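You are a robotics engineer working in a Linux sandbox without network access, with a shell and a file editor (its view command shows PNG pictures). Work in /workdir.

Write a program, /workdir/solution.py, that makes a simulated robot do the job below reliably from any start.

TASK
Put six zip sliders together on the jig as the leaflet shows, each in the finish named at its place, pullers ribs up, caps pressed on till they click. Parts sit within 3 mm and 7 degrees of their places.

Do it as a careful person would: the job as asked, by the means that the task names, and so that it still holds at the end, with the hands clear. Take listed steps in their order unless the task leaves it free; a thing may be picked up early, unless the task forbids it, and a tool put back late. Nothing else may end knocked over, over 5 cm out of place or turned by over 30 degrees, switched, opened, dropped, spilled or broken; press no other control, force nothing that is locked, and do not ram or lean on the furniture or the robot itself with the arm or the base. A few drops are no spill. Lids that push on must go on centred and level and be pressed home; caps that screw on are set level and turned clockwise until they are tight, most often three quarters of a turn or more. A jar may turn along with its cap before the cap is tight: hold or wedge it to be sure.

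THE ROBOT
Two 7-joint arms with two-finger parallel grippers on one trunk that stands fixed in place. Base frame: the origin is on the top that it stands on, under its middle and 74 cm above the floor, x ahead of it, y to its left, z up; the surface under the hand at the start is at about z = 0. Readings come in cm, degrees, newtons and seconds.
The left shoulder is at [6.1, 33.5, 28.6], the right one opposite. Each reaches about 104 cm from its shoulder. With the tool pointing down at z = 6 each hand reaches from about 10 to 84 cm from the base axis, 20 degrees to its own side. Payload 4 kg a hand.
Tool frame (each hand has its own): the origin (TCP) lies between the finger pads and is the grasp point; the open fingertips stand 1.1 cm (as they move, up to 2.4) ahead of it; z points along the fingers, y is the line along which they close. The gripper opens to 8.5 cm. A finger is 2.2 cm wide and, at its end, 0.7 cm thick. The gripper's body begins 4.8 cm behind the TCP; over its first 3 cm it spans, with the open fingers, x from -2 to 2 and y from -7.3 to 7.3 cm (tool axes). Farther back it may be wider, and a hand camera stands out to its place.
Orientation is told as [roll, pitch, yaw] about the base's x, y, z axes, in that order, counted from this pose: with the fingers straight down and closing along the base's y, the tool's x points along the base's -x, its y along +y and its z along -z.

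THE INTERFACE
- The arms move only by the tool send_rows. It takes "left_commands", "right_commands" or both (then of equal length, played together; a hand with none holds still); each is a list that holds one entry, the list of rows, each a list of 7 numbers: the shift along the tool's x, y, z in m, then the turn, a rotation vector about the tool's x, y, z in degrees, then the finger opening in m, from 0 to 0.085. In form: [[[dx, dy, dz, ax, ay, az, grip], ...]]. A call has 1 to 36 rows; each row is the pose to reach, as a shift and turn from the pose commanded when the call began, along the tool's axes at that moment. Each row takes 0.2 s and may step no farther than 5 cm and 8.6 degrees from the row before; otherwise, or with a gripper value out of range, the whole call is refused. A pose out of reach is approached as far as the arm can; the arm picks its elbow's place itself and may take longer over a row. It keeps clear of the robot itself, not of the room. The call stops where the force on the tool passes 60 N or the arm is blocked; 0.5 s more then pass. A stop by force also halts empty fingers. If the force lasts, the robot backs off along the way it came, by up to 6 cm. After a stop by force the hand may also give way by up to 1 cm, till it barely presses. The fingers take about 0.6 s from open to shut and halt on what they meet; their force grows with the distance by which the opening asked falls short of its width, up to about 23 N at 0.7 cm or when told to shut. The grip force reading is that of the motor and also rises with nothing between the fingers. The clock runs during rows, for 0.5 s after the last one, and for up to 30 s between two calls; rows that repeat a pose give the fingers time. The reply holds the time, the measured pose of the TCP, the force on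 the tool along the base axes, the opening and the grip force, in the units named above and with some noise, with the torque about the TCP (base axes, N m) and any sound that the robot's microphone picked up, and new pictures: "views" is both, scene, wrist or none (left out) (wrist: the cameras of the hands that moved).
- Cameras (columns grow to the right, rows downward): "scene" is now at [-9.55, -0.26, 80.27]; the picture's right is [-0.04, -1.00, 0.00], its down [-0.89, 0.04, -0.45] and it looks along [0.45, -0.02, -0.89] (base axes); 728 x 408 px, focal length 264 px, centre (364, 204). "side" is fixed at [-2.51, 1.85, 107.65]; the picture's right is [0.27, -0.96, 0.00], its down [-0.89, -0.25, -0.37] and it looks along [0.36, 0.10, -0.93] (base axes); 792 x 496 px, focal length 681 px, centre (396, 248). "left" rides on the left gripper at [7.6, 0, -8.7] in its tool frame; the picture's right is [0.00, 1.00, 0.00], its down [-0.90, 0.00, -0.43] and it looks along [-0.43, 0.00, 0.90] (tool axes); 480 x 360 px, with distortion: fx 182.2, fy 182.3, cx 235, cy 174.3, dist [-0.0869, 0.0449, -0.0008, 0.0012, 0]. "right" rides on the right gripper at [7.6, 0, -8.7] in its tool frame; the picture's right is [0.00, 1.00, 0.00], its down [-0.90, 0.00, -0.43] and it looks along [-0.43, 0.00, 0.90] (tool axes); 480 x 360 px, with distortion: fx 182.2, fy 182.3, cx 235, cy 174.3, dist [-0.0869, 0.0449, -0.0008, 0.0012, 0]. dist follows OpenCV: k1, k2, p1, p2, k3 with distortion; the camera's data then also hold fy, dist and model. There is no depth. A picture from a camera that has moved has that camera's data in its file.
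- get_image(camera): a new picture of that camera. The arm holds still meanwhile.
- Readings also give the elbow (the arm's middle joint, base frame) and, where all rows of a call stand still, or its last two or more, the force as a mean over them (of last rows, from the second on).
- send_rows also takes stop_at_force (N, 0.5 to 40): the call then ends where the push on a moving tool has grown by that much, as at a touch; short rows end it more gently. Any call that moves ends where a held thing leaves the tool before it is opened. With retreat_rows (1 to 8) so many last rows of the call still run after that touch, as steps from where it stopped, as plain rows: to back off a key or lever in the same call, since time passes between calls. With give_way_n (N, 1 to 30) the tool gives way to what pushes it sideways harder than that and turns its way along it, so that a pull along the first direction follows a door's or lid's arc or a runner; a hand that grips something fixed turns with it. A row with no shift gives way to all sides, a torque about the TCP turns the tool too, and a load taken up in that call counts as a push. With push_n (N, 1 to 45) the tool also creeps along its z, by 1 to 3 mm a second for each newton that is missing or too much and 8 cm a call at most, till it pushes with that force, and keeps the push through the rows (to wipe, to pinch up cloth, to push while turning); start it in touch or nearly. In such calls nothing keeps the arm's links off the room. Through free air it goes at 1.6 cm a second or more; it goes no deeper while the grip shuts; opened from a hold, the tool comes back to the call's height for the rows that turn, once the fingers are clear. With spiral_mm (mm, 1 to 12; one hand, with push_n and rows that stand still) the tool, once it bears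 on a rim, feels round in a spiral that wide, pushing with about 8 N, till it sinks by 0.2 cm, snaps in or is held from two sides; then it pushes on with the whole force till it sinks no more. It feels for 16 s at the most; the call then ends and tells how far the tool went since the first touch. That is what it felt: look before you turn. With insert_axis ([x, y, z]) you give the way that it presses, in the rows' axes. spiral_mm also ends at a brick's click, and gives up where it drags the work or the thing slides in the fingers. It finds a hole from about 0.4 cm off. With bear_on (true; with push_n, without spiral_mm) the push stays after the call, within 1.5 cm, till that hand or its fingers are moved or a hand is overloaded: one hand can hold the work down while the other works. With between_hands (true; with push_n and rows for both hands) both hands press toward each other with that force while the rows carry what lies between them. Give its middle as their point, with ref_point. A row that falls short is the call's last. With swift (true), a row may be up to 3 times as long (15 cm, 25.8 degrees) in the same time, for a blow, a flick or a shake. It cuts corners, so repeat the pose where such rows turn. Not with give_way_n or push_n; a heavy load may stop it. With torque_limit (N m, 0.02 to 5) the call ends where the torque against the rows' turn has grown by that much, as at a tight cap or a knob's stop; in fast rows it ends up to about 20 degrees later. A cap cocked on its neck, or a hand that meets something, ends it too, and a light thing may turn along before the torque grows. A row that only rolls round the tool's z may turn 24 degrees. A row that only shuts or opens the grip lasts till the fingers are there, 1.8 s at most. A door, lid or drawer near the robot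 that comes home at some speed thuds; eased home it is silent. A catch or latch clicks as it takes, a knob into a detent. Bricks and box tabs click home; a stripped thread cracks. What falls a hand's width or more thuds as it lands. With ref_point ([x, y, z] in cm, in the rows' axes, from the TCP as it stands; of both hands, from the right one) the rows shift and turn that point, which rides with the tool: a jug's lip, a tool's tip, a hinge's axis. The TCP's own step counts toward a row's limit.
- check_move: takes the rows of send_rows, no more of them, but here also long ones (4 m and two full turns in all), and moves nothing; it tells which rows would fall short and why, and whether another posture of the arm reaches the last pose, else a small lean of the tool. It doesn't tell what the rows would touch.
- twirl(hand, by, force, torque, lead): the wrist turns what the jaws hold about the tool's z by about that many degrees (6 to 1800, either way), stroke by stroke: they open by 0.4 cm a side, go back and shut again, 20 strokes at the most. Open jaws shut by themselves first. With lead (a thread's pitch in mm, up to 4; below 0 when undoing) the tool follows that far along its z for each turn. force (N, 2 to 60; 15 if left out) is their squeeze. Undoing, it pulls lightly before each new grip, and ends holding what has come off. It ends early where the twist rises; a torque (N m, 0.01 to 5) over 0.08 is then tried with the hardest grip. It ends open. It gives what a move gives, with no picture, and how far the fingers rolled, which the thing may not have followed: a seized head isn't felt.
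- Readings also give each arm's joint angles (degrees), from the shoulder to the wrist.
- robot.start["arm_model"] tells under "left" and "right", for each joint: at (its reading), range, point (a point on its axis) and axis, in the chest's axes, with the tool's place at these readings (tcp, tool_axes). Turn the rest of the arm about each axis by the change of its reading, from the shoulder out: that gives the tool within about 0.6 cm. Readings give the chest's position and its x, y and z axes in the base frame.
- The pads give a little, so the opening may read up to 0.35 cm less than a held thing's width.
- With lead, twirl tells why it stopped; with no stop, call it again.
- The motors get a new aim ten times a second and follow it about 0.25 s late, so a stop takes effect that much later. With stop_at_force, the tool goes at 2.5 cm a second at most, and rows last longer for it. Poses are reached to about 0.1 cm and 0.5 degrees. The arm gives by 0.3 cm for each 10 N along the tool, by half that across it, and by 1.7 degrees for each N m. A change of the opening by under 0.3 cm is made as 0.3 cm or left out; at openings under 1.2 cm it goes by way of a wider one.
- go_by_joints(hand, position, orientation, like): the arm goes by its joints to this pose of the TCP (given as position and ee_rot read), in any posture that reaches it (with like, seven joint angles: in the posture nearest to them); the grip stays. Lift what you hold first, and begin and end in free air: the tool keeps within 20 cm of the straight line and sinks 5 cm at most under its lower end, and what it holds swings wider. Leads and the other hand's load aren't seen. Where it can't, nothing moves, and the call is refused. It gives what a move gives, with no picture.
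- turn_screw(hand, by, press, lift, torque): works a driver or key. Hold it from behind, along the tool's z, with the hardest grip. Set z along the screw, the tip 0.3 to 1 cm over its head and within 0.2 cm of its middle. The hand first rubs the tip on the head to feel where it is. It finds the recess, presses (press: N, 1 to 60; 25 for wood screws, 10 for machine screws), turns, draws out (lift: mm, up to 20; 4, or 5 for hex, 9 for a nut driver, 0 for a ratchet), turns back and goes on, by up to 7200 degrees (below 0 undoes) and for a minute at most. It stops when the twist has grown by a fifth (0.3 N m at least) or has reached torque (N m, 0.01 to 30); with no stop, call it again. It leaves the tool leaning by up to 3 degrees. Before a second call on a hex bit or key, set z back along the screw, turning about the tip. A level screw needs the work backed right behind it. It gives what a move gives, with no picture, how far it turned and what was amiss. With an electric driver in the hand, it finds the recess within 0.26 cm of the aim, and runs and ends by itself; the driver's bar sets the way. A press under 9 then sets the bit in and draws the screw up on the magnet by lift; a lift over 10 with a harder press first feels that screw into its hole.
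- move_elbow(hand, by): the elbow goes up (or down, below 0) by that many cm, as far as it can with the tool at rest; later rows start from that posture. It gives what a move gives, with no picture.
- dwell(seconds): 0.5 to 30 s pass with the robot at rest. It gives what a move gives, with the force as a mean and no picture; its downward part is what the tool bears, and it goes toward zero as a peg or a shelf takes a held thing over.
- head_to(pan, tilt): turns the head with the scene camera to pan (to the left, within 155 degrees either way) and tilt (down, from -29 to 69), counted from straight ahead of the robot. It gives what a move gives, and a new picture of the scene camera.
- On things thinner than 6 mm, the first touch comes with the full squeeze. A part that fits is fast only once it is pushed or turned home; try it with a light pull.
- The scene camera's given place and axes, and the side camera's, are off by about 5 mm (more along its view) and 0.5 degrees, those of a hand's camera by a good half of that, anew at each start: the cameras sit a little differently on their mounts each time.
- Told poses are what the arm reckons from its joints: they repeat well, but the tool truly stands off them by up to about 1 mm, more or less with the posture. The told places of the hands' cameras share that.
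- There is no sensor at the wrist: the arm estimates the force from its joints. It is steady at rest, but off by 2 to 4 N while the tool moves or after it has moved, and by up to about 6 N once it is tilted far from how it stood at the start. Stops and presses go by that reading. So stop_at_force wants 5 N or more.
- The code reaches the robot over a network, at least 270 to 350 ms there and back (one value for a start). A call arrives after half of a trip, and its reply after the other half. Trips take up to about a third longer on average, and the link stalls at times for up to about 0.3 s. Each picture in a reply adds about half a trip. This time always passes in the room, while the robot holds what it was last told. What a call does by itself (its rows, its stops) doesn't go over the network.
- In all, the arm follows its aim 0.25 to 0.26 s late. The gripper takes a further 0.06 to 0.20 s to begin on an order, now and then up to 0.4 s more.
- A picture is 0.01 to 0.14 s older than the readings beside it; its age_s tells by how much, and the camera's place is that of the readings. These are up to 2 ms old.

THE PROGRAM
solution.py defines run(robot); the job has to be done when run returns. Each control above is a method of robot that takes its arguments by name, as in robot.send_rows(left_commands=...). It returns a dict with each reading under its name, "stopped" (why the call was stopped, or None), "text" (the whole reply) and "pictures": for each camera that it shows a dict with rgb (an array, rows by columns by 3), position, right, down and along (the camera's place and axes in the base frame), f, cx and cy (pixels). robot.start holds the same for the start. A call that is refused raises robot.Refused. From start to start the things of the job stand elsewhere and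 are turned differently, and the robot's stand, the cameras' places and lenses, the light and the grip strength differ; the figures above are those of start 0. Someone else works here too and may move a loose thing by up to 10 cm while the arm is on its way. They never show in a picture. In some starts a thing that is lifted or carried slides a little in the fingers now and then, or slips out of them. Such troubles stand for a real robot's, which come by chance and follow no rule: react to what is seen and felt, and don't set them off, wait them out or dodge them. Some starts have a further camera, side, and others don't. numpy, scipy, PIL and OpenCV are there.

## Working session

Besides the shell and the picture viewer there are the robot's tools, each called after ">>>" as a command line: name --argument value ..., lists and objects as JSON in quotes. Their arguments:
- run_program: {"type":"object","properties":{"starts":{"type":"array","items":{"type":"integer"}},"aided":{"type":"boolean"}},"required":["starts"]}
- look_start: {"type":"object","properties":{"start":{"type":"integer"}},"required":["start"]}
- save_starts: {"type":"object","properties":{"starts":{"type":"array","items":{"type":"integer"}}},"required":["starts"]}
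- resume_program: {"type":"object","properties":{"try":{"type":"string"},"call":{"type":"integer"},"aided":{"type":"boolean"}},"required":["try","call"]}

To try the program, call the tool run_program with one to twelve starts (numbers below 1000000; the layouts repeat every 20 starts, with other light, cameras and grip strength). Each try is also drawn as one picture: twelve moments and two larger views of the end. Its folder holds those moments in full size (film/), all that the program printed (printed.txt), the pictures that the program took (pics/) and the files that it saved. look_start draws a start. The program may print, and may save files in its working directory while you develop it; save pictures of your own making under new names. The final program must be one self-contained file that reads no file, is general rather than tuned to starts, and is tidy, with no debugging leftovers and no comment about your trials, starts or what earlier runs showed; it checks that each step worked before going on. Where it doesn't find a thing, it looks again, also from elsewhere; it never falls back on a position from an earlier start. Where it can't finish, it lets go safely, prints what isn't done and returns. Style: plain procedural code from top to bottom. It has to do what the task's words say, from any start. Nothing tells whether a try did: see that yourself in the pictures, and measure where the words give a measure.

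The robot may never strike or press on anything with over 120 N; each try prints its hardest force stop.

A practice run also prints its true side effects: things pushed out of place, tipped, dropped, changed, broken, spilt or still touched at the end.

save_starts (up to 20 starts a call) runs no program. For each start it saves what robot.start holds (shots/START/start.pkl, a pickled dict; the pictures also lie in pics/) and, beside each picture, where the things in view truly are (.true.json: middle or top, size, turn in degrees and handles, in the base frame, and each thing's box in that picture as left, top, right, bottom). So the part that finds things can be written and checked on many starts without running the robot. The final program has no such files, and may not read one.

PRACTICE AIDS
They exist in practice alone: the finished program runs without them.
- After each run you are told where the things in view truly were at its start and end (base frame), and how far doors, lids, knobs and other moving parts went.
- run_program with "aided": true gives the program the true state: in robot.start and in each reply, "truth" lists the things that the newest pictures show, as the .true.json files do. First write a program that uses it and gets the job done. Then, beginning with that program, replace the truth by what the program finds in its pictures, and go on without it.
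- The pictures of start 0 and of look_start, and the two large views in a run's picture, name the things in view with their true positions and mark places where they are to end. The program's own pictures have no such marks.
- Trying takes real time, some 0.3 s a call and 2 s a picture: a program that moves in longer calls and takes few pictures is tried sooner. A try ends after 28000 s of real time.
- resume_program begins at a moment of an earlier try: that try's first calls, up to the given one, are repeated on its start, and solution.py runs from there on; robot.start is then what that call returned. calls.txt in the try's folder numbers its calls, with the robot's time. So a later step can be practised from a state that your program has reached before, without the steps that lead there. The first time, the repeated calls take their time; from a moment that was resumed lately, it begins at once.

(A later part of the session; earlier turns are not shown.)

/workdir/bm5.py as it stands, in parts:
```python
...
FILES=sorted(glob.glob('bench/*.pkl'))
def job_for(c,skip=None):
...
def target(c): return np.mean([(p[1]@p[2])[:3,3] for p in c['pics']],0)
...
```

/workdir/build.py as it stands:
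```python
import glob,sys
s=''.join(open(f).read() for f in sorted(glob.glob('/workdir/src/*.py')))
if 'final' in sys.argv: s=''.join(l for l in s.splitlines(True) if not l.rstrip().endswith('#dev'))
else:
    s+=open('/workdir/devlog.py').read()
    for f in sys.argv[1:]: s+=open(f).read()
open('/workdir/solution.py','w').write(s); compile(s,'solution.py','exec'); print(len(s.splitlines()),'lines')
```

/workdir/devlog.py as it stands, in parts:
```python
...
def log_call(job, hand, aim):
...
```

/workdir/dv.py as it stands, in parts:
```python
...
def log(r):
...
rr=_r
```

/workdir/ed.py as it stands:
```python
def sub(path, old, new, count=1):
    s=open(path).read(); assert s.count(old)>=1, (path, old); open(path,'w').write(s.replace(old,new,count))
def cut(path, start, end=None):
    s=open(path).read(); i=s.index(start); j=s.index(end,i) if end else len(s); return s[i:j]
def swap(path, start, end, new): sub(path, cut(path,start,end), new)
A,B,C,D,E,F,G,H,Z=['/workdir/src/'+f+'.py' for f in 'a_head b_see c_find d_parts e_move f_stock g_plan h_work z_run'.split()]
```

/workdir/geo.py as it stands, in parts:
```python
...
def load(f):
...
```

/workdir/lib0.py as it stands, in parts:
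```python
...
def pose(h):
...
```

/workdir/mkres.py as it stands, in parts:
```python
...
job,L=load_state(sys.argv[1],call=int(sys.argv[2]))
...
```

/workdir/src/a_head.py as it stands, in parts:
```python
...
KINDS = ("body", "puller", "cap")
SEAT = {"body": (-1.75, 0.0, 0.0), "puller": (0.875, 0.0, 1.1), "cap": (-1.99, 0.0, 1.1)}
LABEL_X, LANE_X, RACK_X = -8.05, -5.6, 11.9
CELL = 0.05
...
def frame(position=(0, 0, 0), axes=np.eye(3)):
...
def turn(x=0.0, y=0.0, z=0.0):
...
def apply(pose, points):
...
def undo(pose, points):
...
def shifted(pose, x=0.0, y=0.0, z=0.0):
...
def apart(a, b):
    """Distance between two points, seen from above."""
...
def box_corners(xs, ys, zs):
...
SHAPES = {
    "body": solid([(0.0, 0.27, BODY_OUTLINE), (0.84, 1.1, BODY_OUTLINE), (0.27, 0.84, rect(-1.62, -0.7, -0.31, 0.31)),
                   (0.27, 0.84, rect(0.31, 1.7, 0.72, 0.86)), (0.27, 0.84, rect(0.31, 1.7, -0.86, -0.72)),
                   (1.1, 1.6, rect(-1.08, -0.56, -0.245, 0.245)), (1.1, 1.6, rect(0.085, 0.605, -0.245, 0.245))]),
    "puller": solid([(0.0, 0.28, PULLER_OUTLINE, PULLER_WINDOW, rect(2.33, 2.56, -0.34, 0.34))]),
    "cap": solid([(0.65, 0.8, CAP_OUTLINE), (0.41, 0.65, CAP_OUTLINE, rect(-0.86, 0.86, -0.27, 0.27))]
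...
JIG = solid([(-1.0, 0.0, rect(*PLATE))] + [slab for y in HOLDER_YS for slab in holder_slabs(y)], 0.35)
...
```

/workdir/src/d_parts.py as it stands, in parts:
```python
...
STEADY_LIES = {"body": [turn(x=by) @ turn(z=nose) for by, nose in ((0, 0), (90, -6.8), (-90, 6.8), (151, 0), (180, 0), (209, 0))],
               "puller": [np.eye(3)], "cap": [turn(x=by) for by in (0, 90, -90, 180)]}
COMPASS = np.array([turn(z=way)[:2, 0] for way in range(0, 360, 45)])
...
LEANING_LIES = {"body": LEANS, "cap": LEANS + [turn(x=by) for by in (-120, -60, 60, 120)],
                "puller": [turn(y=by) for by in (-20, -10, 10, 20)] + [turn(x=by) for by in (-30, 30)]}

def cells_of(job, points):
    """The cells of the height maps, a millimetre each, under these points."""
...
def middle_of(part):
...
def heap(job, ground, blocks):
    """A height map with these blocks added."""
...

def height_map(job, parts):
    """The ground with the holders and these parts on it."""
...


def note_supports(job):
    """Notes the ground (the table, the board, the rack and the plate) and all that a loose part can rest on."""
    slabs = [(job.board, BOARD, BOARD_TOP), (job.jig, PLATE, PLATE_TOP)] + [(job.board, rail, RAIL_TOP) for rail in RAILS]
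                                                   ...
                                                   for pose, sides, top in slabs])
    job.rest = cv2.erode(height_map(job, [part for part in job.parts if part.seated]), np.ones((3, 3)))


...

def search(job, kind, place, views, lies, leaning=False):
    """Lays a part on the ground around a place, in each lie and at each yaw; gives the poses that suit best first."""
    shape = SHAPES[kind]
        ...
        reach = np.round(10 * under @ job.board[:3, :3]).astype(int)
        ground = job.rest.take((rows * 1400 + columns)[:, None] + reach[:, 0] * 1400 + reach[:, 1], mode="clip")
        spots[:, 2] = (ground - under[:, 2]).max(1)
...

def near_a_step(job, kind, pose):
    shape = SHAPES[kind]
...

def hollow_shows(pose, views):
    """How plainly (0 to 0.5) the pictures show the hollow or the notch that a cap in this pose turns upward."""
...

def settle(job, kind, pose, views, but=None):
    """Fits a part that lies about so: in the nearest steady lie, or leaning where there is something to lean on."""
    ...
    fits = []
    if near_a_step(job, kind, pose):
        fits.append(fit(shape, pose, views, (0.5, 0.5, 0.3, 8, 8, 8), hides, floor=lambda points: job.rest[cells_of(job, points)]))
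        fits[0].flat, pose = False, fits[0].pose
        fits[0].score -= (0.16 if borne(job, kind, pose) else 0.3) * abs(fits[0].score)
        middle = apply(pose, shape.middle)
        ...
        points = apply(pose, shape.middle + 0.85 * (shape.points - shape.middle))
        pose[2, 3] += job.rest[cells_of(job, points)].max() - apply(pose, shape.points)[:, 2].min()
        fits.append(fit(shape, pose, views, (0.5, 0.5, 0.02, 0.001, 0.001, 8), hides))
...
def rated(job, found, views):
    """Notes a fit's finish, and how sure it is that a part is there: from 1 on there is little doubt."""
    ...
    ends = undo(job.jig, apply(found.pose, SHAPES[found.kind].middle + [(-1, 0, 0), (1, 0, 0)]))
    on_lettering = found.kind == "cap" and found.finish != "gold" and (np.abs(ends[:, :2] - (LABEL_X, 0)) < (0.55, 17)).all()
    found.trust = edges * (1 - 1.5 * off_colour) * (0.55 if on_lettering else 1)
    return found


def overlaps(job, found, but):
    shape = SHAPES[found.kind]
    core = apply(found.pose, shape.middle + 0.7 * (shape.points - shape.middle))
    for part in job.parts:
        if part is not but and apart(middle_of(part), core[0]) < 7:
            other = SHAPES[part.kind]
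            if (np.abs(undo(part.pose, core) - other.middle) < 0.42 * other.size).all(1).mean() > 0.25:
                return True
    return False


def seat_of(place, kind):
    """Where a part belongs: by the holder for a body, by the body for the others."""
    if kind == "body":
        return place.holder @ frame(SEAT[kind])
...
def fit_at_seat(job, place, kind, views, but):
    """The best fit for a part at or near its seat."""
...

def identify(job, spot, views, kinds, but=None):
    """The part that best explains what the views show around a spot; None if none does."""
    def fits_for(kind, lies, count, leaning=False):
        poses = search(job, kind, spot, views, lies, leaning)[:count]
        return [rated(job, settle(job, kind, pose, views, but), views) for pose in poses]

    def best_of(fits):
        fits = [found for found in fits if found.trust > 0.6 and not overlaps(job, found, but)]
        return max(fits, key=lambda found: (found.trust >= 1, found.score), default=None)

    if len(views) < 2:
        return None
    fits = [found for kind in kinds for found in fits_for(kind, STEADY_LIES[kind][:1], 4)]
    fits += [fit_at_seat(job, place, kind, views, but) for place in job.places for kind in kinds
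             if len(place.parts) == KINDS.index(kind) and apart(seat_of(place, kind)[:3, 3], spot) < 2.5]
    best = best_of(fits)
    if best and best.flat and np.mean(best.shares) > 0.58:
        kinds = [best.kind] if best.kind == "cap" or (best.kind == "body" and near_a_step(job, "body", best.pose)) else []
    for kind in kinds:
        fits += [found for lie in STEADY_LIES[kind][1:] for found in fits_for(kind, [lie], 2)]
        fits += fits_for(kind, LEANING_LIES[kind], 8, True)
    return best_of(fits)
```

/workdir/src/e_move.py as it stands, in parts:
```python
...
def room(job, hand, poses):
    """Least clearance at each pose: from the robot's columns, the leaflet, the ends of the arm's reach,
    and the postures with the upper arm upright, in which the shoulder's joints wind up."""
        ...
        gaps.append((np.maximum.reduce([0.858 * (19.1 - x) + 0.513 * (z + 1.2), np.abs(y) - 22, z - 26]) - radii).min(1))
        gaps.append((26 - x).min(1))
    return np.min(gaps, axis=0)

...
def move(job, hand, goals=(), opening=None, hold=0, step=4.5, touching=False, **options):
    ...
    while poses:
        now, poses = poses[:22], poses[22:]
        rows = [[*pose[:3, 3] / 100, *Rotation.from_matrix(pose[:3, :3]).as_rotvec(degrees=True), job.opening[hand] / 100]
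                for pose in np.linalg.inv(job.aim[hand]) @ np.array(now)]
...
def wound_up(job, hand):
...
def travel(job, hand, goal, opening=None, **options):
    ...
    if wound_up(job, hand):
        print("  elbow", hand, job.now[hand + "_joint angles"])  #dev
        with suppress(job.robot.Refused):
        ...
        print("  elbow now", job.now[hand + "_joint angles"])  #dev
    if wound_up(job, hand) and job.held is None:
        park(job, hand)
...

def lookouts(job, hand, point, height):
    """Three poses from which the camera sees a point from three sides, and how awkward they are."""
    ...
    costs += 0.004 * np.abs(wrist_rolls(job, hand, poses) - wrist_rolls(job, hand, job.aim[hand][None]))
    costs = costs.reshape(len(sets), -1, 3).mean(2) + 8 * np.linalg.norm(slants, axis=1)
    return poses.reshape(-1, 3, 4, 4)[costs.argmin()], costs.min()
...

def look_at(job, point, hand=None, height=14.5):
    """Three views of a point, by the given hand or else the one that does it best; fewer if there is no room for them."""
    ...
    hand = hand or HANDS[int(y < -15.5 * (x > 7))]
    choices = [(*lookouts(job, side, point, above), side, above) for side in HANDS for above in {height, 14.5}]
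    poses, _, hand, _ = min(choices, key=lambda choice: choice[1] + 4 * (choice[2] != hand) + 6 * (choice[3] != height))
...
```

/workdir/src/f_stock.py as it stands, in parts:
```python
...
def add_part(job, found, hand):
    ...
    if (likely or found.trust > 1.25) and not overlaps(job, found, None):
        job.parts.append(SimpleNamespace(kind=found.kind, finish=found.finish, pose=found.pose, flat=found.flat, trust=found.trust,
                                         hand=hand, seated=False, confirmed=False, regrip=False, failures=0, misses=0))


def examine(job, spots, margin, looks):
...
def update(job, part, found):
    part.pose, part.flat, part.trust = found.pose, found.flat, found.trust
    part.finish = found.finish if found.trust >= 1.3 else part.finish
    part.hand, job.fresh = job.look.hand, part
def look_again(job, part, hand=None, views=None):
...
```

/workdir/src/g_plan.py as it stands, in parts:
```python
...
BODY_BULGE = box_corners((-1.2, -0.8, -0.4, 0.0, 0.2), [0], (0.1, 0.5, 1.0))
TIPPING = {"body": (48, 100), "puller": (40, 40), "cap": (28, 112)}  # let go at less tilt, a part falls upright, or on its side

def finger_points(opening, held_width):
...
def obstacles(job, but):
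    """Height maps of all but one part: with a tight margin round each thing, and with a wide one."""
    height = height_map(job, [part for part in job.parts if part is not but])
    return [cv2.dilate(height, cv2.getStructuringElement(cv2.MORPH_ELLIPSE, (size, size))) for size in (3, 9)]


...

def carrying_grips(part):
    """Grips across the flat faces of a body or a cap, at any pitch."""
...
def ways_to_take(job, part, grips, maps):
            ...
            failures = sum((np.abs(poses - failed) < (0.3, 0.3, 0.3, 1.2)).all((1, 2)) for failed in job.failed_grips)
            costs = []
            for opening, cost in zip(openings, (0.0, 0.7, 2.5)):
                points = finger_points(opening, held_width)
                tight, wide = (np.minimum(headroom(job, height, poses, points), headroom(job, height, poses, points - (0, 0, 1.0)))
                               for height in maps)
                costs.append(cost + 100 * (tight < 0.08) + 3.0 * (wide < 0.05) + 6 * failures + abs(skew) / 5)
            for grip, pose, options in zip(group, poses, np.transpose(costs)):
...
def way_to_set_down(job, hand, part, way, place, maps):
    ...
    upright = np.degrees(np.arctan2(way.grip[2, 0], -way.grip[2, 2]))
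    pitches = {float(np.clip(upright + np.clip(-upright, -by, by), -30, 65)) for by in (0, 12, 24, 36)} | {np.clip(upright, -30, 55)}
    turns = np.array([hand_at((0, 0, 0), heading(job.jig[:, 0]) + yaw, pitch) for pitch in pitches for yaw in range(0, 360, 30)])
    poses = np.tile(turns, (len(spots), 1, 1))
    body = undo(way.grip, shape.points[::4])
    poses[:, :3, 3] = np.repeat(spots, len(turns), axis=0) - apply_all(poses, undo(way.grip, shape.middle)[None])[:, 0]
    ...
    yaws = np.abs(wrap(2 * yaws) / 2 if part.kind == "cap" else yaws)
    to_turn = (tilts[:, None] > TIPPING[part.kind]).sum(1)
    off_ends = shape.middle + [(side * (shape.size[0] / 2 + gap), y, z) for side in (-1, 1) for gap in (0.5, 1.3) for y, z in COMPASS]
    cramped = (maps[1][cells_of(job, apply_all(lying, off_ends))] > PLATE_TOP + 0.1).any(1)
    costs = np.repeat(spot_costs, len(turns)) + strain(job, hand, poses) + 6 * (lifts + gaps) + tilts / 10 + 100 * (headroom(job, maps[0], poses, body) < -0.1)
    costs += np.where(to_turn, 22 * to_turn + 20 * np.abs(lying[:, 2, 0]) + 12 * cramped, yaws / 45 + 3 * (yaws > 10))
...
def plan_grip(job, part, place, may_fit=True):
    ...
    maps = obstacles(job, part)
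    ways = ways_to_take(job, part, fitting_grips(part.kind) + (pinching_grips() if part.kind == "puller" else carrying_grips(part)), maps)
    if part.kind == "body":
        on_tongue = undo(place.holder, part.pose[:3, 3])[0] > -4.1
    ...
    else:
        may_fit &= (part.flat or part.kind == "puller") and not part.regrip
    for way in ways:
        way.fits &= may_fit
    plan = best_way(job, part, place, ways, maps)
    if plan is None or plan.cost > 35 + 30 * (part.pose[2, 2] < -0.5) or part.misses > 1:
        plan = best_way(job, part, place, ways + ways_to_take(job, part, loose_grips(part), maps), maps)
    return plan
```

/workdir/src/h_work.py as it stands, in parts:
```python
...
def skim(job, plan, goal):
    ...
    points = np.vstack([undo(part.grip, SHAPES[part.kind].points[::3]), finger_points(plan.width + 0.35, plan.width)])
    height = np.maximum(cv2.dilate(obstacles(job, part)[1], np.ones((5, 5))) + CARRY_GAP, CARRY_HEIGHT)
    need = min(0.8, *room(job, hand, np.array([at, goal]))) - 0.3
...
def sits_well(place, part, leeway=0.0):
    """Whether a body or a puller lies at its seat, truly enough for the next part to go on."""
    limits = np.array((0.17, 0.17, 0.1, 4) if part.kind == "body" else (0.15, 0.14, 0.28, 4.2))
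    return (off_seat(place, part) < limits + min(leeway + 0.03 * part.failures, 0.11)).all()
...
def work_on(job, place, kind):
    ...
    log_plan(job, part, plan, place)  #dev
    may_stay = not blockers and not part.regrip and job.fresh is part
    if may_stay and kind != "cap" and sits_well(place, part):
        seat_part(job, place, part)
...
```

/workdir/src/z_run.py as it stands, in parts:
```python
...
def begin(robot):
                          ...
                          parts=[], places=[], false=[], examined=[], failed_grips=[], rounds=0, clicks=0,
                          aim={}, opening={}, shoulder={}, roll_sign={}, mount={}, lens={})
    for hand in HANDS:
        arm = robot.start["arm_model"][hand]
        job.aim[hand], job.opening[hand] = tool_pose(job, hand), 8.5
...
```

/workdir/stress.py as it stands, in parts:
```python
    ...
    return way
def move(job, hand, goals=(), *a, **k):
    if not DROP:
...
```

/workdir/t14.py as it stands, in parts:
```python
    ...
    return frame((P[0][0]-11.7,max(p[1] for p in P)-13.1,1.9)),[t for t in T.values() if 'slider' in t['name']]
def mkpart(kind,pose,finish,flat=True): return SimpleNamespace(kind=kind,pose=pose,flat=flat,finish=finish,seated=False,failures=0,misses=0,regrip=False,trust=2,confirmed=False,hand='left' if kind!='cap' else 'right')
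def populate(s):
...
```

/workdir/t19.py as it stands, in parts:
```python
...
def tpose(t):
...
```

```bash
cd /workdir; rm -rf src_v5; cp -r src src_v5; python - <<'E'
from ed import *
sub(D,'''               "puller": [np.eye(3)], "cap"''','''               "puller": [np.eye(3), turn(x=90)], "cap"''')
sub(D,'''                "puller": [turn(y=by) for by in (-20, -10, 10, 20)] + [turn(x=by) for by in (-30, 30)]}''',
'''                "puller": [turn(y=pitch) @ turn(x=roll) for pitch in range(-27, 28, 9) for roll in (-36, -16, 0, 16, 36)]
                + [turn(x=by) for by in (-60, 60)]}''')
sub(D,'''def note_supports(job):
    """Notes the ground (the table, the board, the rack and the plate) and all that a loose part can rest on."""''','''def supports(job, loose=()):
    """A height map of all that a part can rest on, these loose parts included."""
    return cv2.erode(height_map(job, [*loose, *(part for part in job.parts if part.seated)]), np.ones((3, 3)))


def note_supports(job):
    """Notes the heights of the ground (the table, the board, the rack and the plate), bare and with all that is fixed on it."""''')
sub(D,'''    job.rest = cv2.erode(height_map(job, [part for part in job.parts if part.seated]), np.ones((3, 3)))''','''    job.rest = supports(job)''')
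sub(D,'''def search(job, kind, place, views, lies, leaning=False):
    """Lays a part on the ground around a place,''','''def search(job, kind, place, views, rest, lies, leaning=False):
    """Lays a part on its supports around a place,''')
sub(D,'ground = job.rest.take(','ground = rest.take(')
swap(D,'def near_a_step','def hollow_shows','''def near_a_step(job, kind, pose, rest):
    shape = SHAPES[kind]
    return np.ptp(rest[cells_of(job, apply(pose, shape.middle + 1.3 * (shape.points - shape.middle)))]) > 0.2


def borne(job, kind, pose, rest):
    """Whether its supports touch a part all round its middle."""
    points = apply(pose, SHAPES[kind].points)
    gaps = points[:, 2] - rest[cells_of(job, points)]
    arms = points[gaps < 0.22] - apply(pose, SHAPES[kind].middle)
    return (arms[:, :2] @ COMPASS.T > -0.35).any(0).all()


''')
sub(D,'def settle(job, kind, pose, views, but=None):','def settle(job, kind, pose, views, rest, but):')
sub(D,'if near_a_step(job, kind, pose):','if near_a_step(job, kind, pose, rest):')
sub(D,'floor=lambda points: job.rest[cells_of(job, points)]','floor=lambda points: rest[cells_of(job, points)]')
sub(D,'borne(job, kind, pose) else','borne(job, kind, pose, rest) else')
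sub(D,'pose[2, 3] += job.rest[cells_of(job, points)].max()','pose[2, 3] += rest[cells_of(job, points)].max()')
swap(D,'def overlaps','def seat_of','''def overlaps(job, found, but):
    """Whether a find takes up the room of a known part, or is that very part."""
    shape = SHAPES[found.kind]
    core = apply(found.pose, shape.middle + 0.7 * (shape.points - shape.middle))
    for part in job.parts:
        if part is not but and apart(middle_of(part), core[0]) < 7:
            other = SHAPES[part.kind]
            alike = (part.kind, part.finish) == (found.kind, found.finish) and np.abs(part.pose - found.pose).max() < 0.6
            if alike or (np.abs(undo(part.pose, core) - other.middle) < 0.42 * other.size).all(1).mean() > 0.25:
                return True
    return False


''')
swap(D,'def identify',None,'''def identify(job, spot, views, kinds, but=None):
    """The part that best explains what the views show around a spot; None if none does."""
    def fits_for(kind, lies, count, leaning=False, rest=job.rest):
        poses = search(job, kind, spot, views, rest, lies, leaning)[:count]
        return [rated(job, settle(job, kind, pose, views, rest, but), views) for pose in poses]

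    def best_of(fits):
        fits = [found for found in fits if found.trust > 0.6 and not overlaps(job, found, but)]
        return max(fits, key=lambda found: (found.trust >= 1, found.score), default=None)

    if len(views) < 2:
        return None
    fits = [found for kind in kinds for found in fits_for(kind, STEADY_LIES[kind][:1], 4)]
    fits += [fit_at_seat(job, place, kind, views, but) for place in job.places for kind in kinds
             if len(place.parts) == KINDS.index(kind) and apart(seat_of(place, kind)[:3, 3], spot) < 2.5]
    others = [part for part in job.parts if part.kind == "puller" and not part.seated and part is not but and apart(middle_of(part), spot) < 4.5]
    if others and "puller" in kinds:
        fits += fits_for("puller", LEANING_LIES["puller"], 6, rest=supports(job, others))
    best = best_of(fits)
    if best and best.flat and np.mean(best.shares) > 0.58:
        kinds = [best.kind] if best.kind == "cap" or (best.kind == "body" and near_a_step(job, "body", best.pose, job.rest)) else []
    for kind in kinds:
        fits += [found for lie in STEADY_LIES[kind][1:] for found in fits_for(kind, [lie], 2)]
        fits += fits_for(kind, LEANING_LIES[kind], 8, True)
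    return best_of(fits)
''')
E
(python bp1.py a > /tmp/a.txt & python bp1.py b > /tmp/b.txt; wait); cat /tmp/a.txt /tmp/b.txt
```

```text
2 024_start48_251 b [1.1, 8.4, 1.5] y-1 t0 | b e[-0.02, -0.13, -0.12] y-2 t9 tr1.6 [0.5, 0.7, 0.52]
32 026_start85_311 s [0.5, -7.8, 1.3] y162 t171 | s e[-0.05, 0.01, -0.08] y-17 t0 tr1.8 [0.61, 0.55, 0.58]
52 026_start89_157 g [10.9, 11.9, 0.2] y-180 t167 | g e[-0.07, -0.05, -0.15] y-1 t0 tr1.8 [0.55, 0.67, 0.56]
62 026_start98_092 g [10.4, 9.0, 0.2] y0 t10 | g e[-0.11, 0.01, -0.15] y-1 t0 tr1.8 [0.49, 0.6, 0.64]
32 of 36 202s
1 024_start48_248 b [1.1, 8.4, 1.5] y-1 t0 | b e[-0.03, -0.17, 0.11] y-5 t4 tr0.8 [0.35, 0.44, 0.37]
55 026_start89_220 g [0.6, 13.9, 1.5] y-180 t180 | g e[0.04, -0.04, 0.02] y179 t1 tr1.0 [0.54, 0.48, 0.56]
34 of 36 214s
```

```bash
cd /workdir; cat > t40.py <<'E'
from dv import *
import collections
R=pickle.load(open('ribs.pkl','rb'))
xs=np.arange(-1.5,2.3,0.04); ys=np.arange(-0.7,0.71,0.1)[2:-2]
w=np.clip(np.minimum(xs+1.4,2.1-xs)/0.5,0,1)
for r in R:
    p=np.log(r['patch']+10).mean(2)[:,2:-2]; p=(p-ndimage.gaussian_filter1d(p,6,axis=0))*w[:,None]/w.mean()
    F=lambda fx,fy: abs((p*np.exp(2j*np.pi*(xs[:,None]*fx+ys*fy))).mean())*2000
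    r['s']=F(2,0); r['h']=F(4,0); r['o']=F(3,0)
    r['n']=np.sqrt(np.mean([F(fx,fy)**2 for fx in(1.5,2.5,3,3.5) for fy in(-1.82,-.91,.91,1.82)]))
    r['n2']=np.sqrt(np.median([F(fx,fy)**2 for fx in(1.5,2,2.5,3,3.5) for fy in(-2.73,-1.82,1.82,2.73)]))
    r['b']=r['patch'].mean()
q=(0,1,5,50,95,99,100)
for fin in('gold','silver','black'):
  for flip in (False,True):
    S=[r for r in R if r['name'].startswith(fin) and r['flip']==flip]
    if S: print(fin,flip,*[k+str(np.percentile([r[k] for r in S],(5,50,95)).round(1)) for k in('s','h','o','n','n2','b')], 's/n2',np.percentile([r['s']/r['n2'] for r in S],(5,50,95)))
G=collections.defaultdict(lambda:collections.defaultdict(list))
for r in R: G[r['run'],r['name'],r['flip'],round(r['z'],1)][r['i']].append(r)
for name,f in (('s*b',lambda r:r['s']*(r['b']+10)/100),('s/(n2+1)',lambda r:r['s']/(r['n2']+1)),('sh/(n2+1)',lambda r:np.hypot(r['s'],r['h'])/(r['n2']+1)),('sh/(n2+2)',lambda r:np.hypot(r['s'],r['h'])/(r['n2']+2))):
    out=collections.defaultdict(list)
    for k,by in G.items():
        for i in by:
            if all(j in by and len(by[j])==1 for j in(i,i+1,i+2)): out[k[1].split()[0],k[2]].append(np.mean([f(by[j][0]) for j in(i,i+1,i+2)]))
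    print(name)
    for k in sorted(out): print('   ',k,np.percentile(out[k],q))
    S=[f(r) for r in R if r['name'][0]=='b' and r['sight'][0]/r['sight'][2]>.35]; print('    black from tail',np.percentile(S,q))
E
python t40.py
```

```text
gold False s[ 5.7 26.1 67.7] h[ 1.1 11.2 37.1] o[ 0.7  3.9 12.5] n[2.  4.4 7.8] n2[0.7 2.4 4.8] b[ 83.  116.8 220.3] s/n2 [ 2.17 12.02 32.75]
gold True s[0.4 1.5 4.3] h[0.1 0.5 2. ] o[0.2 1.  3.4] n[0.4 1.2 2.8] n2[0.3 0.8 1.8] b[ 95.2 127.  213. ] s/n2 [0.65 2.1  4.62]
silver False s[ 1.  13.9 35.9] h[ 0.2  6.  18.7] o[0.3 2.  7.4] n[0.7 2.3 4.5] n2[0.3 1.2 2.6] b[132.  171.7 247.9] s/n2 [ 1.96 11.17 36.  ]
silver True s[0.5 1.3 3.3] h[0.1 0.7 1.4] o[0.2 0.7 2. ] n[0.8 1.2 2.1] n2[0.5 0.8 1.1] b[154.6 174.7 239.5] s/n2 [0.56 1.6  3.14]
black False s[ 4.1 15.2 52.3] h[ 1.4  7.3 22.1] o[0.8 3.3 8.9] n[1.9 3.8 6.3] n2[1.1 2.3 4.2] b[31.6 43.6 78.6] s/n2 [ 1.71  6.78 25.06]
s*b
    ('black', False) [ 2.26  3.28  3.96  9.8  23.5  34.38 47.95]
    ('gold', False) [  7.57  10.26  14.06  40.77  72.28  87.99 109.82]
    ('gold', True) [0.85 0.91 1.06 2.22 5.5  6.44 6.71]
    ('silver', False) [ 7.06  8.17 11.42 29.09 51.83 66.   83.38]
    ('silver', True) [1.68 1.79 2.04 2.73 4.04 4.25 4.25]
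    black from tail [  3.04   6.05   8.16  21.45  57.39 101.56 139.19]
s/(n2+1)
    ('black', False) [ 1.6   1.67  2.44  5.17  9.06 11.42 14.86]
    ('gold', False) [ 2.37  2.81  3.8   8.21 13.65 17.91 20.26]
    ('gold', True) [0.34 0.39 0.48 0.84 1.91 2.26 2.31]
    ('silver', False) [ 1.49  2.26  3.    6.34 10.86 13.44 14.73]
    ('silver', True) [0.46 0.48 0.55 0.76 1.12 1.24 1.29]
    black from tail [ 2.9   3.16  5.36 10.91 27.69 39.57 44.05]
sh/(n2+1)
    ('black', False) [ 2.01  2.53  2.97  6.09  9.89 12.17 15.65]
    ('gold', False) [ 2.72  3.48  4.82  9.46 15.19 18.81 20.86]
    ('gold', True) [0.4  0.46 0.58 0.98 2.1  2.38 2.39]
    ('silver', False) [ 1.86  2.56  3.42  7.29 11.92 14.48 15.13]
    ('silver', True) [0.55 0.58 0.68 0.9  1.22 1.33 1.39]
    black from tail [ 2.94  3.9   5.86 11.37 28.23 41.85 46.28]
sh/(n2+2)
    ('black', False) [ 1.52  1.99  2.29  4.52  7.24  9.07 11.35]
    ('gold', False) [ 2.03  2.67  3.55  7.24 11.53 13.72 16.15]
    ('gold', True) [0.25 0.29 0.36 0.62 1.46 1.69 1.7 ]
    ('silver', False) [ 1.33  1.63  2.38  5.11  8.37  9.86 10.82]
    ('silver', True) [0.36 0.39 0.45 0.58 0.79 0.86 0.9 ]
    black from tail [ 1.95  3.2   4.39  8.42 19.66 27.98 31.42]
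```

```bash
cd /workdir; python - <<'E'
from ed import *
# ribs
sub(D,'''def settle(job''','''def ribs_show(pose, views):
    """How plainly the pictures show ribs, two to the cm, on the upper face of a puller: from 1 on they are there."""
    points = grid(np.arange(-1.4, 2.1, 0.04), np.arange(-0.5, 0.51, 0.1), 0.28)
    waves = np.exp(2j * np.pi * points[..., :2] @ np.transpose([(2, 0), *product((1.5, 2, 2.5, 3, 3.5), (-2.73, -1.82, 1.82, 2.73))]))
    signs = []
    for view in views:
        pixels = project(view, apply(pose, points))
        if sample(view.free, pixels).min() > 0.9:
            shade = np.log(sample(view.rgb.mean(2, dtype=np.float32), pixels) + 10)
            shade = (shade - ndimage.gaussian_filter1d(shade, 6, axis=0)) * np.sqrt(np.hanning(len(shade)))[:, None]
            ribs, *grain = np.abs((shade[..., None] * waves).mean((0, 1)))
            signs.append(ribs / (np.median(grain) + 0.00035) / 2.7)
    return np.mean(signs) if signs else np.nan


def settle(job''')
sub(D,'''    on_lettering = found.kind == "cap" and found.finish != "gold" and (np.abs(ends[:, :2] - (LABEL_X, 0)) < (0.55, 17)).all()
    found.trust = edges * (1 - 1.5 * off_colour) * (0.55 if on_lettering else 1)
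''','''    on_lettering = found.kind == "cap" and found.finish != "gold" and (np.abs(ends[:, :2] - (LABEL_X, 0)) < (0.55, 17)).all()
    found.trust = edges * (1 - 1.5 * off_colour) * (0.55 if on_lettering else 1)
    found.ribs = ribs_show(found.pose, views) if found.kind == "puller" else np.nan
''')
E
cat > t41.py <<'E'
import sys; part=sys.argv[1]; sys.argv[1:]=['pass']
exec(open('bm5.py').read())
out=collections.defaultdict(list)
for fn in FILES[int(part)::2]:
    c=pickle.load(open(fn,'rb')); tg=target(c); views=None
    for t in c['truth']:
        if not t['name'].endswith('puller') or apart(t['centre'],tg)>4 or 5<t['tilt']<175: continue
        if any(o is not t and 'puller' in o['name'] and apart(o['centre'],t['centre'])<1.7 and o['centre'][2]>t['centre'][2] for o in c['truth']): continue
        views=views or [make_view(*p) for p in c['pics']]; flip=t['tilt']>90
        f=fit(SHAPES['puller'],tpose({**t,'yaw':t['yaw']+180*flip}),views,(0.3,0.3,0.02,0.001,0.001,3),nothing,(2,1))
        out[t['name'][0],flip].append(ribs_show(f.pose,views))
for k in sorted(out): print(k,len(out[k]),np.isnan(out[k]).sum(),np.nanpercentile(out[k],(0,2,5,50,95,100)))
E
(python t41.py 0 & python t41.py 1; wait)
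```

```text
('b', False) 71 0 [0.43 0.54 0.78 1.95 3.16 6.38]
('g', False) 107 0 [0.39 1.05 1.47 2.64 4.32 7.22]
('g', True) 13 0 [0.18 0.18 0.18 0.26 0.44 0.48]
('s', False) 91 0 [0.39 0.8  1.07 2.42 3.78 4.36]
('s', True) 5 0 [0.25 0.26 0.26 0.33 0.35 0.36]
('b', False) 90 0 [0.23 0.28 0.65 2.04 3.73 5.09]
('g', False) 124 0 [0.89 1.34 1.45 2.87 4.06 5.54]
('g', True) 12 0 [0.09 0.1  0.11 0.21 0.35 0.36]
('s', False) 89 0 [1.01 1.07 1.34 2.55 4.06 5.82]
('s', True) 6 0 [0.17 0.17 0.18 0.28 0.39 0.39]
```

```bash
cd /workdir; python - <<'E'
from ed import *
sub(D,'0.00035) / 2.7)','0.00035) / 2.15)')
E
cat > t42.py <<'E'
import sys; part=sys.argv[1]; sys.argv[1:]=['pass']
exec(open('bm5.py').read())
def mottle(f,views):
    S=SHAPES['cap']; cells=S.middle+box_corners(np.linspace(-.75,.75,11),(-.2,0,.2),(-.2,0,.2))
    sh=[np.log(sample(v.grey,project(v,apply(f.pose,cells)))+10) for v in views]
    return np.mean([np.ptp(np.percentile(s,(10,90))) for s in sh])
rng=np.random.default_rng(0); N=[];P=[]
for fn in FILES[int(part)::2]:
    c=pickle.load(open(fn,'rb')); tg=target(c); x,y,_=undo(c['jig'],tg); views=None
    pos=[t for t in c['truth'] if t['name'].endswith('cap') and apart(t['centre'],tg)<3 and t['tilt']<3 and t['name'][0]!='g' and not(-3<undo(c['jig'],t['centre'])[0]<2 and abs(y)<16)]
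    if pos and rng.random()<.5:
        views=[make_view(*p) for p in c['pics']]; t=pos[0]; job=job_for(c,t); f=rated(job,settle(job,'cap',tpose(t),views,job.rest,None),views); P.append((mottle(f,views),f.finish=='black'))
    if x<-4.5 and abs(y)<16 and rng.random()<.5:
        views=views or [make_view(*p) for p in c['pics']]; job=job_for(c); spot=apply(c['jig'],(LABEL_X,y,0))
        f=identify(job,spot,views,['cap'])
        fs=[rated(job,settle(job,'cap',p,views,job.rest,None),views) for lie in STEADY_LIES['cap'] for p in search(job,'cap',spot,views,job.rest,[lie])[:2]]
        f=max(fs,key=lambda f:f.trust); ends=undo(job.jig, apply(f.pose, SHAPES['cap'].middle + [(-1, 0, 0), (1, 0, 0)]))
        on=f.finish!='gold' and (np.abs(ends[:, :2] - (LABEL_X, 0)) < (0.55, 17)).all()
        if f.trust/(.55 if on else 1)>.8: print(fn[6:],rr(undo(c['jig'],middle_of(f)),1),f.finish,on,'tr %.2f'%(f.trust/(.55 if on else 1)),'m %.2f'%mottle(f,views),flush=True)
P=np.array(P); print([np.percentile(P[P[:,1]==k,0],(5,50,80,95,100)) for k in(0,1)])
E
(python t42.py 0 > /tmp/a.txt & python t42.py 1 > /tmp/b.txt; wait); cat /tmp/a.txt /tmp/b.txt
```

```text
024_start43_156.pkl [-8.1, -9.3, 0.3] silver True tr 1.08 m 0.31
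024_start47_175.pkl [-8.2, 1.9, 0.3] silver True tr 0.82 m 0.43
024_start49_184.pkl [-8.2, 1.9, 0.3] silver True tr 0.88 m 0.44
024_start50_168.pkl [-8.1, 1.9, 0.4] silver True tr 1.38 m 0.42
025_start61_124.pkl [-8.1, 3.5, 0.4] silver True tr 0.90 m 0.52
025_start61_298.pkl [-8.3, -13.3, 0.4] silver True tr 1.00 m 0.56
025_start72_075.pkl [-8.2, 14.6, 0.4] silver True tr 1.02 m 0.60
025_start72_157.pkl [-8.0, -13.2, 0.4] silver True tr 1.08 m 0.53
025_start72_189.pkl [-8.0, -13.3, 0.4] silver True tr 1.18 m 0.51
025_start72_221.pkl [-8.0, -13.3, 0.4] silver True tr 1.04 m 0.49
026_start60_138.pkl [-8.2, -3.5, 0.4] silver True tr 0.81 m 0.55
026_start60_146.pkl [-8.2, -9.2, 0.4] silver True tr 0.95 m 0.45
026_start60_256.pkl [-8.2, 1.9, 0.4] silver True tr 1.03 m 0.47
026_start81_096.pkl [-8.1, 3.6, 0.4] silver True tr 0.89 m 0.38
026_start89_251.pkl [-8.1, 2.1, 0.4] silver True tr 0.85 m 0.40
026_start89_320.pkl [-8.1, -13.2, 0.4] silver True tr 0.98 m 0.58
026_start89_326.pkl [-8.1, 2.2, 0.4] silver True tr 1.08 m 0.46
[array([0.27, 0.32, 0.35, 0.36, 0.36]), array([0.29, 0.39, 0.46, 0.51, 0.51])]
024_start43_208.pkl [-8.1, -9.1, 0.4] silver True tr 1.02 m 0.28
024_start46_321.pkl [-8.0, -3.5, 0.4] silver True tr 1.16 m 2.16
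024_start47_182.pkl [-8.3, 1.9, 0.4] silver True tr 0.81 m 0.45
024_start49_095.pkl [-8.2, 2.0, 0.2] silver True tr 0.81 m 0.40
024_start50_173.pkl [-8.2, -9.2, 0.4] silver True tr 0.92 m 0.41
025_start64_299.pkl [-6.2, -14.1, 0.4] gold False tr 2.02 m 0.47
025_start72_169.pkl [-8.0, -13.3, 0.4] silver True tr 1.28 m 0.51
025_start72_201.pkl [-8.0, -13.3, 0.4] silver True tr 1.20 m 0.51
025_start72_209.pkl [-8.0, -13.1, 0.4] silver True tr 1.10 m 0.50
025_start72_233.pkl [-8.0, -13.3, 0.4] silver True tr 1.16 m 0.50
025_start75_173.pkl [-8.0, -13.0, 0.3] silver True tr 1.02 m 0.53
025_start76_087.pkl [-8.1, -9.6, 0.4] silver True tr 1.01 m 0.58
025_start76_216.pkl [-8.1, -13.1, 0.4] silver True tr 1.22 m 0.58
025_start76_287.pkl [-8.1, -9.3, 0.4] silver True tr 1.14 m 0.49
025_start76_317.pkl [-8.1, -9.3, 0.4] silver True tr 1.10 m 0.49
025_start77_158.pkl [-8.1, 2.0, 0.4] silver True tr 0.83 m 0.41
026_start60_261.pkl [-8.2, -9.2, 0.4] silver True tr 1.14 m 0.46
026_start74_146.pkl [-8.0, -13.4, 0.4] silver True tr 1.07 m 0.52
026_start85_164.pkl [-8.1, -13.0, 0.3] silver True tr 0.92 m 0.62
026_start92_100.pkl [-8.1, 2.0, 0.4] silver True tr 1.11 m 0.48
[array([0.21, 0.29, 0.38, 0.41, 0.42]), array([0.31, 0.42, 0.49, 0.52, 0.52])]
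```

```bash
cd /workdir; python - <<'E'
from ed import *
# ---- stock: ribs state
sub(F,'''        job.parts.append(SimpleNamespace(kind=found.kind, finish=found.finish, pose=found.pose, flat=found.flat, trust=found.trust,
                                         hand=hand, seated=False, confirmed=False, regrip=False, failures=0, misses=0))
''','''        job.parts.append(SimpleNamespace(kind=found.kind, finish=found.finish, pose=found.pose, flat=found.flat, trust=found.trust,
                                         ribs="up" if found.ribs >= 1 else None, hand=hand, seated=False, confirmed=False,
                                         regrip=False, failures=0, misses=0))
''')
sub(F,'''    part.pose, part.flat, part.trust = found.pose, found.flat, found.trust
''','''    part.pose, part.flat, part.trust, part.ribs = found.pose, found.flat, found.trust, "up" if found.ribs >= 1 else None
''')
s=open(F).read()+'''

def look_for_ribs(job, part):
    """Looks along a puller from its tail, where ribs show best, to learn which way up it lies."""
    views = look_at(job, middle_of(part), slant=0.6 * part.pose[:3, 0])
    if look_again(job, part, views=views) and part.ribs is None:
        part.ribs = "down" if ribs_show(part.pose, views) < 1 else "up"
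'''
open(F,'w').write(s)
sub(E,'def lookouts(job, hand, point, height):','def lookouts(job, hand, point, height, slant):')
sub(E,'8 * np.linalg.norm(slants, axis=1)','8 * np.linalg.norm(slants - slant, axis=1)')
sub(E,'def look_at(job, point, hand=None, height=14.5):','def look_at(job, point, hand=None, height=14.5, slant=0.0):')
sub(E,'lookouts(job, side, point, above)','lookouts(job, side, point, above, slant)')
# ---- grips
sub(G,'''    """Height maps of all but one part: with a tight margin round each thing, and with a wide one."""
    height = height_map(job, [part for part in job.parts if part is not but])
    return [cv2.dilate(height, cv2.getStructuringElement(cv2.MORPH_ELLIPSE, (size, size))) for size in (3, 9)]
''','''    """Height maps of all but one part: with a tight margin round each thing, with a wide one, and of the parts alone."""
    others = [part for part in job.parts if part is not but]
    tight, wide = (cv2.dilate(height_map(job, others), cv2.getStructuringElement(cv2.MORPH_ELLIPSE, (size, size))) for size in (3, 9))
    return SimpleNamespace(tight=tight, wide=wide, parts=heap(job, np.full_like(tight, -9), blocks_of(others)))
''')
swap(D,'def height_map','def supports','''def blocks_of(parts):
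    return [apply(part.pose, block) for part in parts for block in SHAPES[part.kind].blocks]


def height_map(job, parts):
    """The ground with the holders and these parts on it."""
    return heap(job, job.ground, [apply(job.jig, block) for block in JIG.blocks[1:]] + blocks_of(parts))


''')
sub(H,'obstacles(job, part)[1]','obstacles(job, part).wide')
s=open(G).read().replace('maps[1]','maps.wide').replace('maps[0]','maps.tight').replace('for height in maps)','for height in (maps.tight, maps.wide))'); open(G,'w').write(s)
sub(G,'''def carrying_grips(part):''','''def puller_grips():
    """Grips with a corner of the pads on the sides or the ends of a puller that stands proud of the ground."""
    grips = []
    for (depth, cost), yaw in product(((0.65, 0.0), (0.35, 0.5), (0.2, 2.5), (0.0, 4.5)), (0, 90, 180, 270)):
        on_ends = yaw % 180 == 90
        for pitch, x in product(END_PITCHES, [0]) if on_ends else product((-15, 15), np.arange(-2.4, 2.0, 0.7)):
            slope, held_width = math.tan(math.radians(abs(pitch))), 6.0 if on_ends else 1.7
            off_centre = min((depth + 0.14) * (1 / slope - slope) / 2, 0.5)
            corner = turn(z=yaw) @ (np.sign(pitch) * off_centre, 0, -depth) + (x, 0, 0)
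            grips.append(grip_of(on_pad_corner(corner, yaw, pitch, held_width), held_width, 2 + cost + abs(x) / 2 + on_ends))
    return grips


def carrying_grips(part):''')
sub(G,'''TIPPING =''','''END_PITCHES = (-42, -36, -28, -15, 15, 35, 50, 62, 68)
TIPPING =''')
sub(G,'''            costs = []
            for opening''','''            extra = 6.0 * failures + abs(skew) / 5
            if part.kind == "puller":
                pressed = np.array([shifted(pose, z=-0.45 * grip.pinch) for pose, grip in zip(poses, group)])
                extra = extra + 100 * (headroom(job, maps.parts, pressed, finger_points(held_width - 0.4, held_width - 0.75)) < 0)
            costs = []
            for opening''')
sub(G,'3.0 * (wide < 0.05) + 6 * failures + abs(skew) / 5)','3.0 * (wide < 0.05) + extra)')
sub(G,'''    pitches = {float(np.clip(upright + np.clip(-upright, -by, by), -30, 65)) for by in (0, 12, 24, 36)} | {np.clip(upright, -30, 55)}
''','''    pitches = {float(np.clip(upright + np.clip(-upright, -by, by), -30, 65)) for by in (0, 12, 24, 36)} | {np.clip(upright, -30, 55)}
    if part.ribs == "down":
        pitches |= {pitch for pitch in END_PITCHES if abs(pitch - upright) > 102}
''')
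sub(G,'''    to_turn = (tilts[:, None] > TIPPING[part.kind]).sum(1)
''','''    to_turn = (tilts[:, None] > TIPPING[part.kind]).sum(1)
    if part.ribs == "down":
        to_turn, tilts = 0, np.where(tilts > 102, 2 * np.maximum(120 - tilts, 0), 300 + 2 * tilts)
''')
sub(G,'''    ways = ways_to_take(job, part, fitting_grips(part.kind) + (pinching_grips() if part.kind == "puller" else carrying_grips(part)), maps)
''','''    grips = fitting_grips(part.kind) + (puller_grips() + pinching_grips() if part.kind == "puller" else carrying_grips(part))
    ways = ways_to_take(job, part, grips, maps)
''')
sub(G,'''        may_fit &= (part.flat or part.kind == "puller") and not part.regrip
''','''        may_fit &= (part.ribs == "up" if part.kind == "puller" else part.flat) and not part.regrip
''')
sub(G,'''    if plan is None or plan.cost > 35 + 30 * (part.pose[2, 2] < -0.5) or part.misses > 1:
        plan = best_way(job, part, place, ways + ways_to_take(job, part, loose_grips(part), maps), maps)
    return plan
''','''    if plan is None or plan.cost > 35 + 30 * (part.pose[2, 2] < -0.5 or part.ribs == "down") or part.misses > 1:
        plan = best_way(job, part, place, ways + ways_to_take(job, part, loose_grips(part), maps), maps)
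    points = apply(part.pose, SHAPES[part.kind].points)
    if plan is not None and (maps.parts[cells_of(job, points)] > points[:, 2].max() + 0.15).mean() > 0.1:
        plan.cost += 25
    return plan
''')
sub(H,'''    may_stay = not blockers and not part.regrip and job.fresh is part
    if may_stay''','''    may_stay = not blockers and not part.regrip and job.fresh is part and part.ribs != "down"
    if part.kind == "puller" and part.ribs is None and part.pose[2, 2] > 0.9:
        look_for_ribs(job, part)
    elif may_stay''')
sub(H,'(0.15, 0.14, 0.28, 4.2)','(0.15, 0.14, 0.23, 4.2)')
# ---- elbow
sub(E,'''def move(job''','''def elbow_path(job, hand, poses):
    """Where the elbow goes as the arm follows these poses with the least turning of its joints."""
    arm, angles, elbows = job.arm[hand], np.array(job.now[hand + "_joint angles"]), []
    for goal in np.repeat(poses, 2, axis=0):
        link, joints = frame(job.now["chest position"]), []
        for point, axis, by in zip(np.array(arm["point"]), np.array(arm["axis"]), angles - arm["at"]):
            joints.append((apply(link, point), link[:3, :3] @ axis))
            link = link @ frame(point, turn(*(axis * by))) @ frame(-point)
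        tool, (points, axes) = link @ frame(arm["tcp"], np.transpose(arm["tool_axes"])), np.transpose(joints, (1, 0, 2))
        miss = [*(goal - tool)[:3, 3], *Rotation.from_matrix(goal[:3, :3] @ tool[:3, :3].T).as_rotvec()]
        angles = angles + np.degrees(np.linalg.pinv(np.hstack([np.cross(axes, tool[:3, 3] - points), axes]).T, 1e-3) @ miss)
        elbows.append(points[3])
    return np.array(elbows[1::2])


def raise_elbow(job, hand):
    print("  elbow", hand, job.now[hand + "_joint angles"], job.now[hand + "_elbow"])  #dev
    with suppress(job.robot.Refused):
        job.now = job.robot.move_elbow(hand=hand, by=25)
        log_call(job, hand, job.aim[hand])  #dev
    print("  elbow now", job.now[hand + "_joint angles"], job.now[hand + "_elbow"])  #dev


def rows_clear_of_wall(job, hand, poses):
    """How many of these poses the arm can follow before its elbow swings out near the wall on the right."""
    if hand == "left" or job.board is None or len(poses) < 4:
        return len(poses)
    sideways = undo(job.board, [job.now["right_elbow"], *elbow_path(job, hand, poses)])[:, 1]
    near = sideways[1:] < min(WALL_Y + 9, sideways[0] - 1)
    return near.argmax() if near.any() else len(poses)


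def move(job''')
sub(E,'''        now, poses = poses[:22], poses[22:]
''','''        count = rows_clear_of_wall(job, hand, poses[:22])
        if count < min(len(poses), 3):
            raise_elbow(job, hand)
            count = max(rows_clear_of_wall(job, hand, poses[:22]), 2)
        now, poses = poses[:count], poses[count:]
''')
swap(E,'''        print("  elbow", hand, job.now[hand + "_joint angles"])  #dev''','''    if wound_up(job, hand) and job.held is None''','''        raise_elbow(job, hand)
''')
sub(E,'''        gaps.append((26 - x).min(1))
''','''        gaps += [(26 - x).min(1), (undo(job.board, centres)[..., 1] - radii - WALL_Y - 3).min(1)]
''')
sub(E,'from the robot\'s columns, the leaflet, the ends of the arm\'s reach,','from the robot\'s columns, the leaflet, the wall, the ends of the arm\'s reach,')
sub(A,'LABEL_X, LANE_X, RACK_X = -8.05, -5.6, 11.9','LABEL_X, LANE_X, RACK_X, WALL_Y = -8.05, -5.6, 11.9, -66.5')
sub(Z,'''aim={}, opening={},''','''arm=robot.start["arm_model"], aim={}, opening={},''')
sub(Z,'''arm = robot.start["arm_model"][hand]''','''arm = job.arm[hand]''')
sub('/workdir/t14.py','regrip=False,','regrip=False,ribs="up" if kind=="puller" else None,')
E
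python build.py; grep -n "chest" runs/026_start85/calls.txt | head -3; grep -n "chest" e*.py devlog.py | head; cat mkres.py
```

```text
1822 lines
e0.py:8:    print(tag, r[h + '_position'], 'F', r[h + '_contact_force'], 'w', r[h + '_grip_width'], r[h + '_grasp_force'], [l[:160] for l in r['text'].split('\n') if not l.startswith(('left_','right_','time','chest','head','left joints','right joints'))] or '')
e7.py:8:    print(tag, r['time'], r[h + '_position'], r[h + '_ee_rot'], 'F', r[h + '_contact_force'], 'w', r[h + '_grip_width'], r[h + '_grasp_force'], [l[:160] for l in r['text'].split('\n') if not l.startswith(('left_','right_','time','chest','head','left joints','right joints'))] or '')
"""mkres.py RUN CALL [extra.py...] : builds solution.py that goes on from a saved state"""
import sys,base64,zlib,subprocess
from dv import *
job,L=load_state(sys.argv[1],call=int(sys.argv[2]))
d={k:v for k,v in vars(job).items() if k not in('now','rest','ground')}
d['lens']={h:SimpleNamespace(pose=v.pose,focal=v.focal,centre=v.centre,free=v.free) for h,v in job.lens.items()}
open('/tmp/res.py','w').write('''

import base64, zlib
def begin(robot):
    job = SimpleNamespace(**pickle.loads(zlib.decompress(base64.b64decode(%r))))
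    job.robot, job.now = robot, robot.start
    upgrade(job)
    note_supports(job)
    return job
def upgrade(job): pass
def get_bearings(job): return []
_take_stock = take_stock
def take_stock(job, views, doubts=()):
    if views: _take_stock(job, views, doubts)
'''%base64.b64encode(zlib.compress(pickle.dumps(d))))
subprocess.run(['python','build.py','/tmp/res.py']+sys.argv[3:])
```

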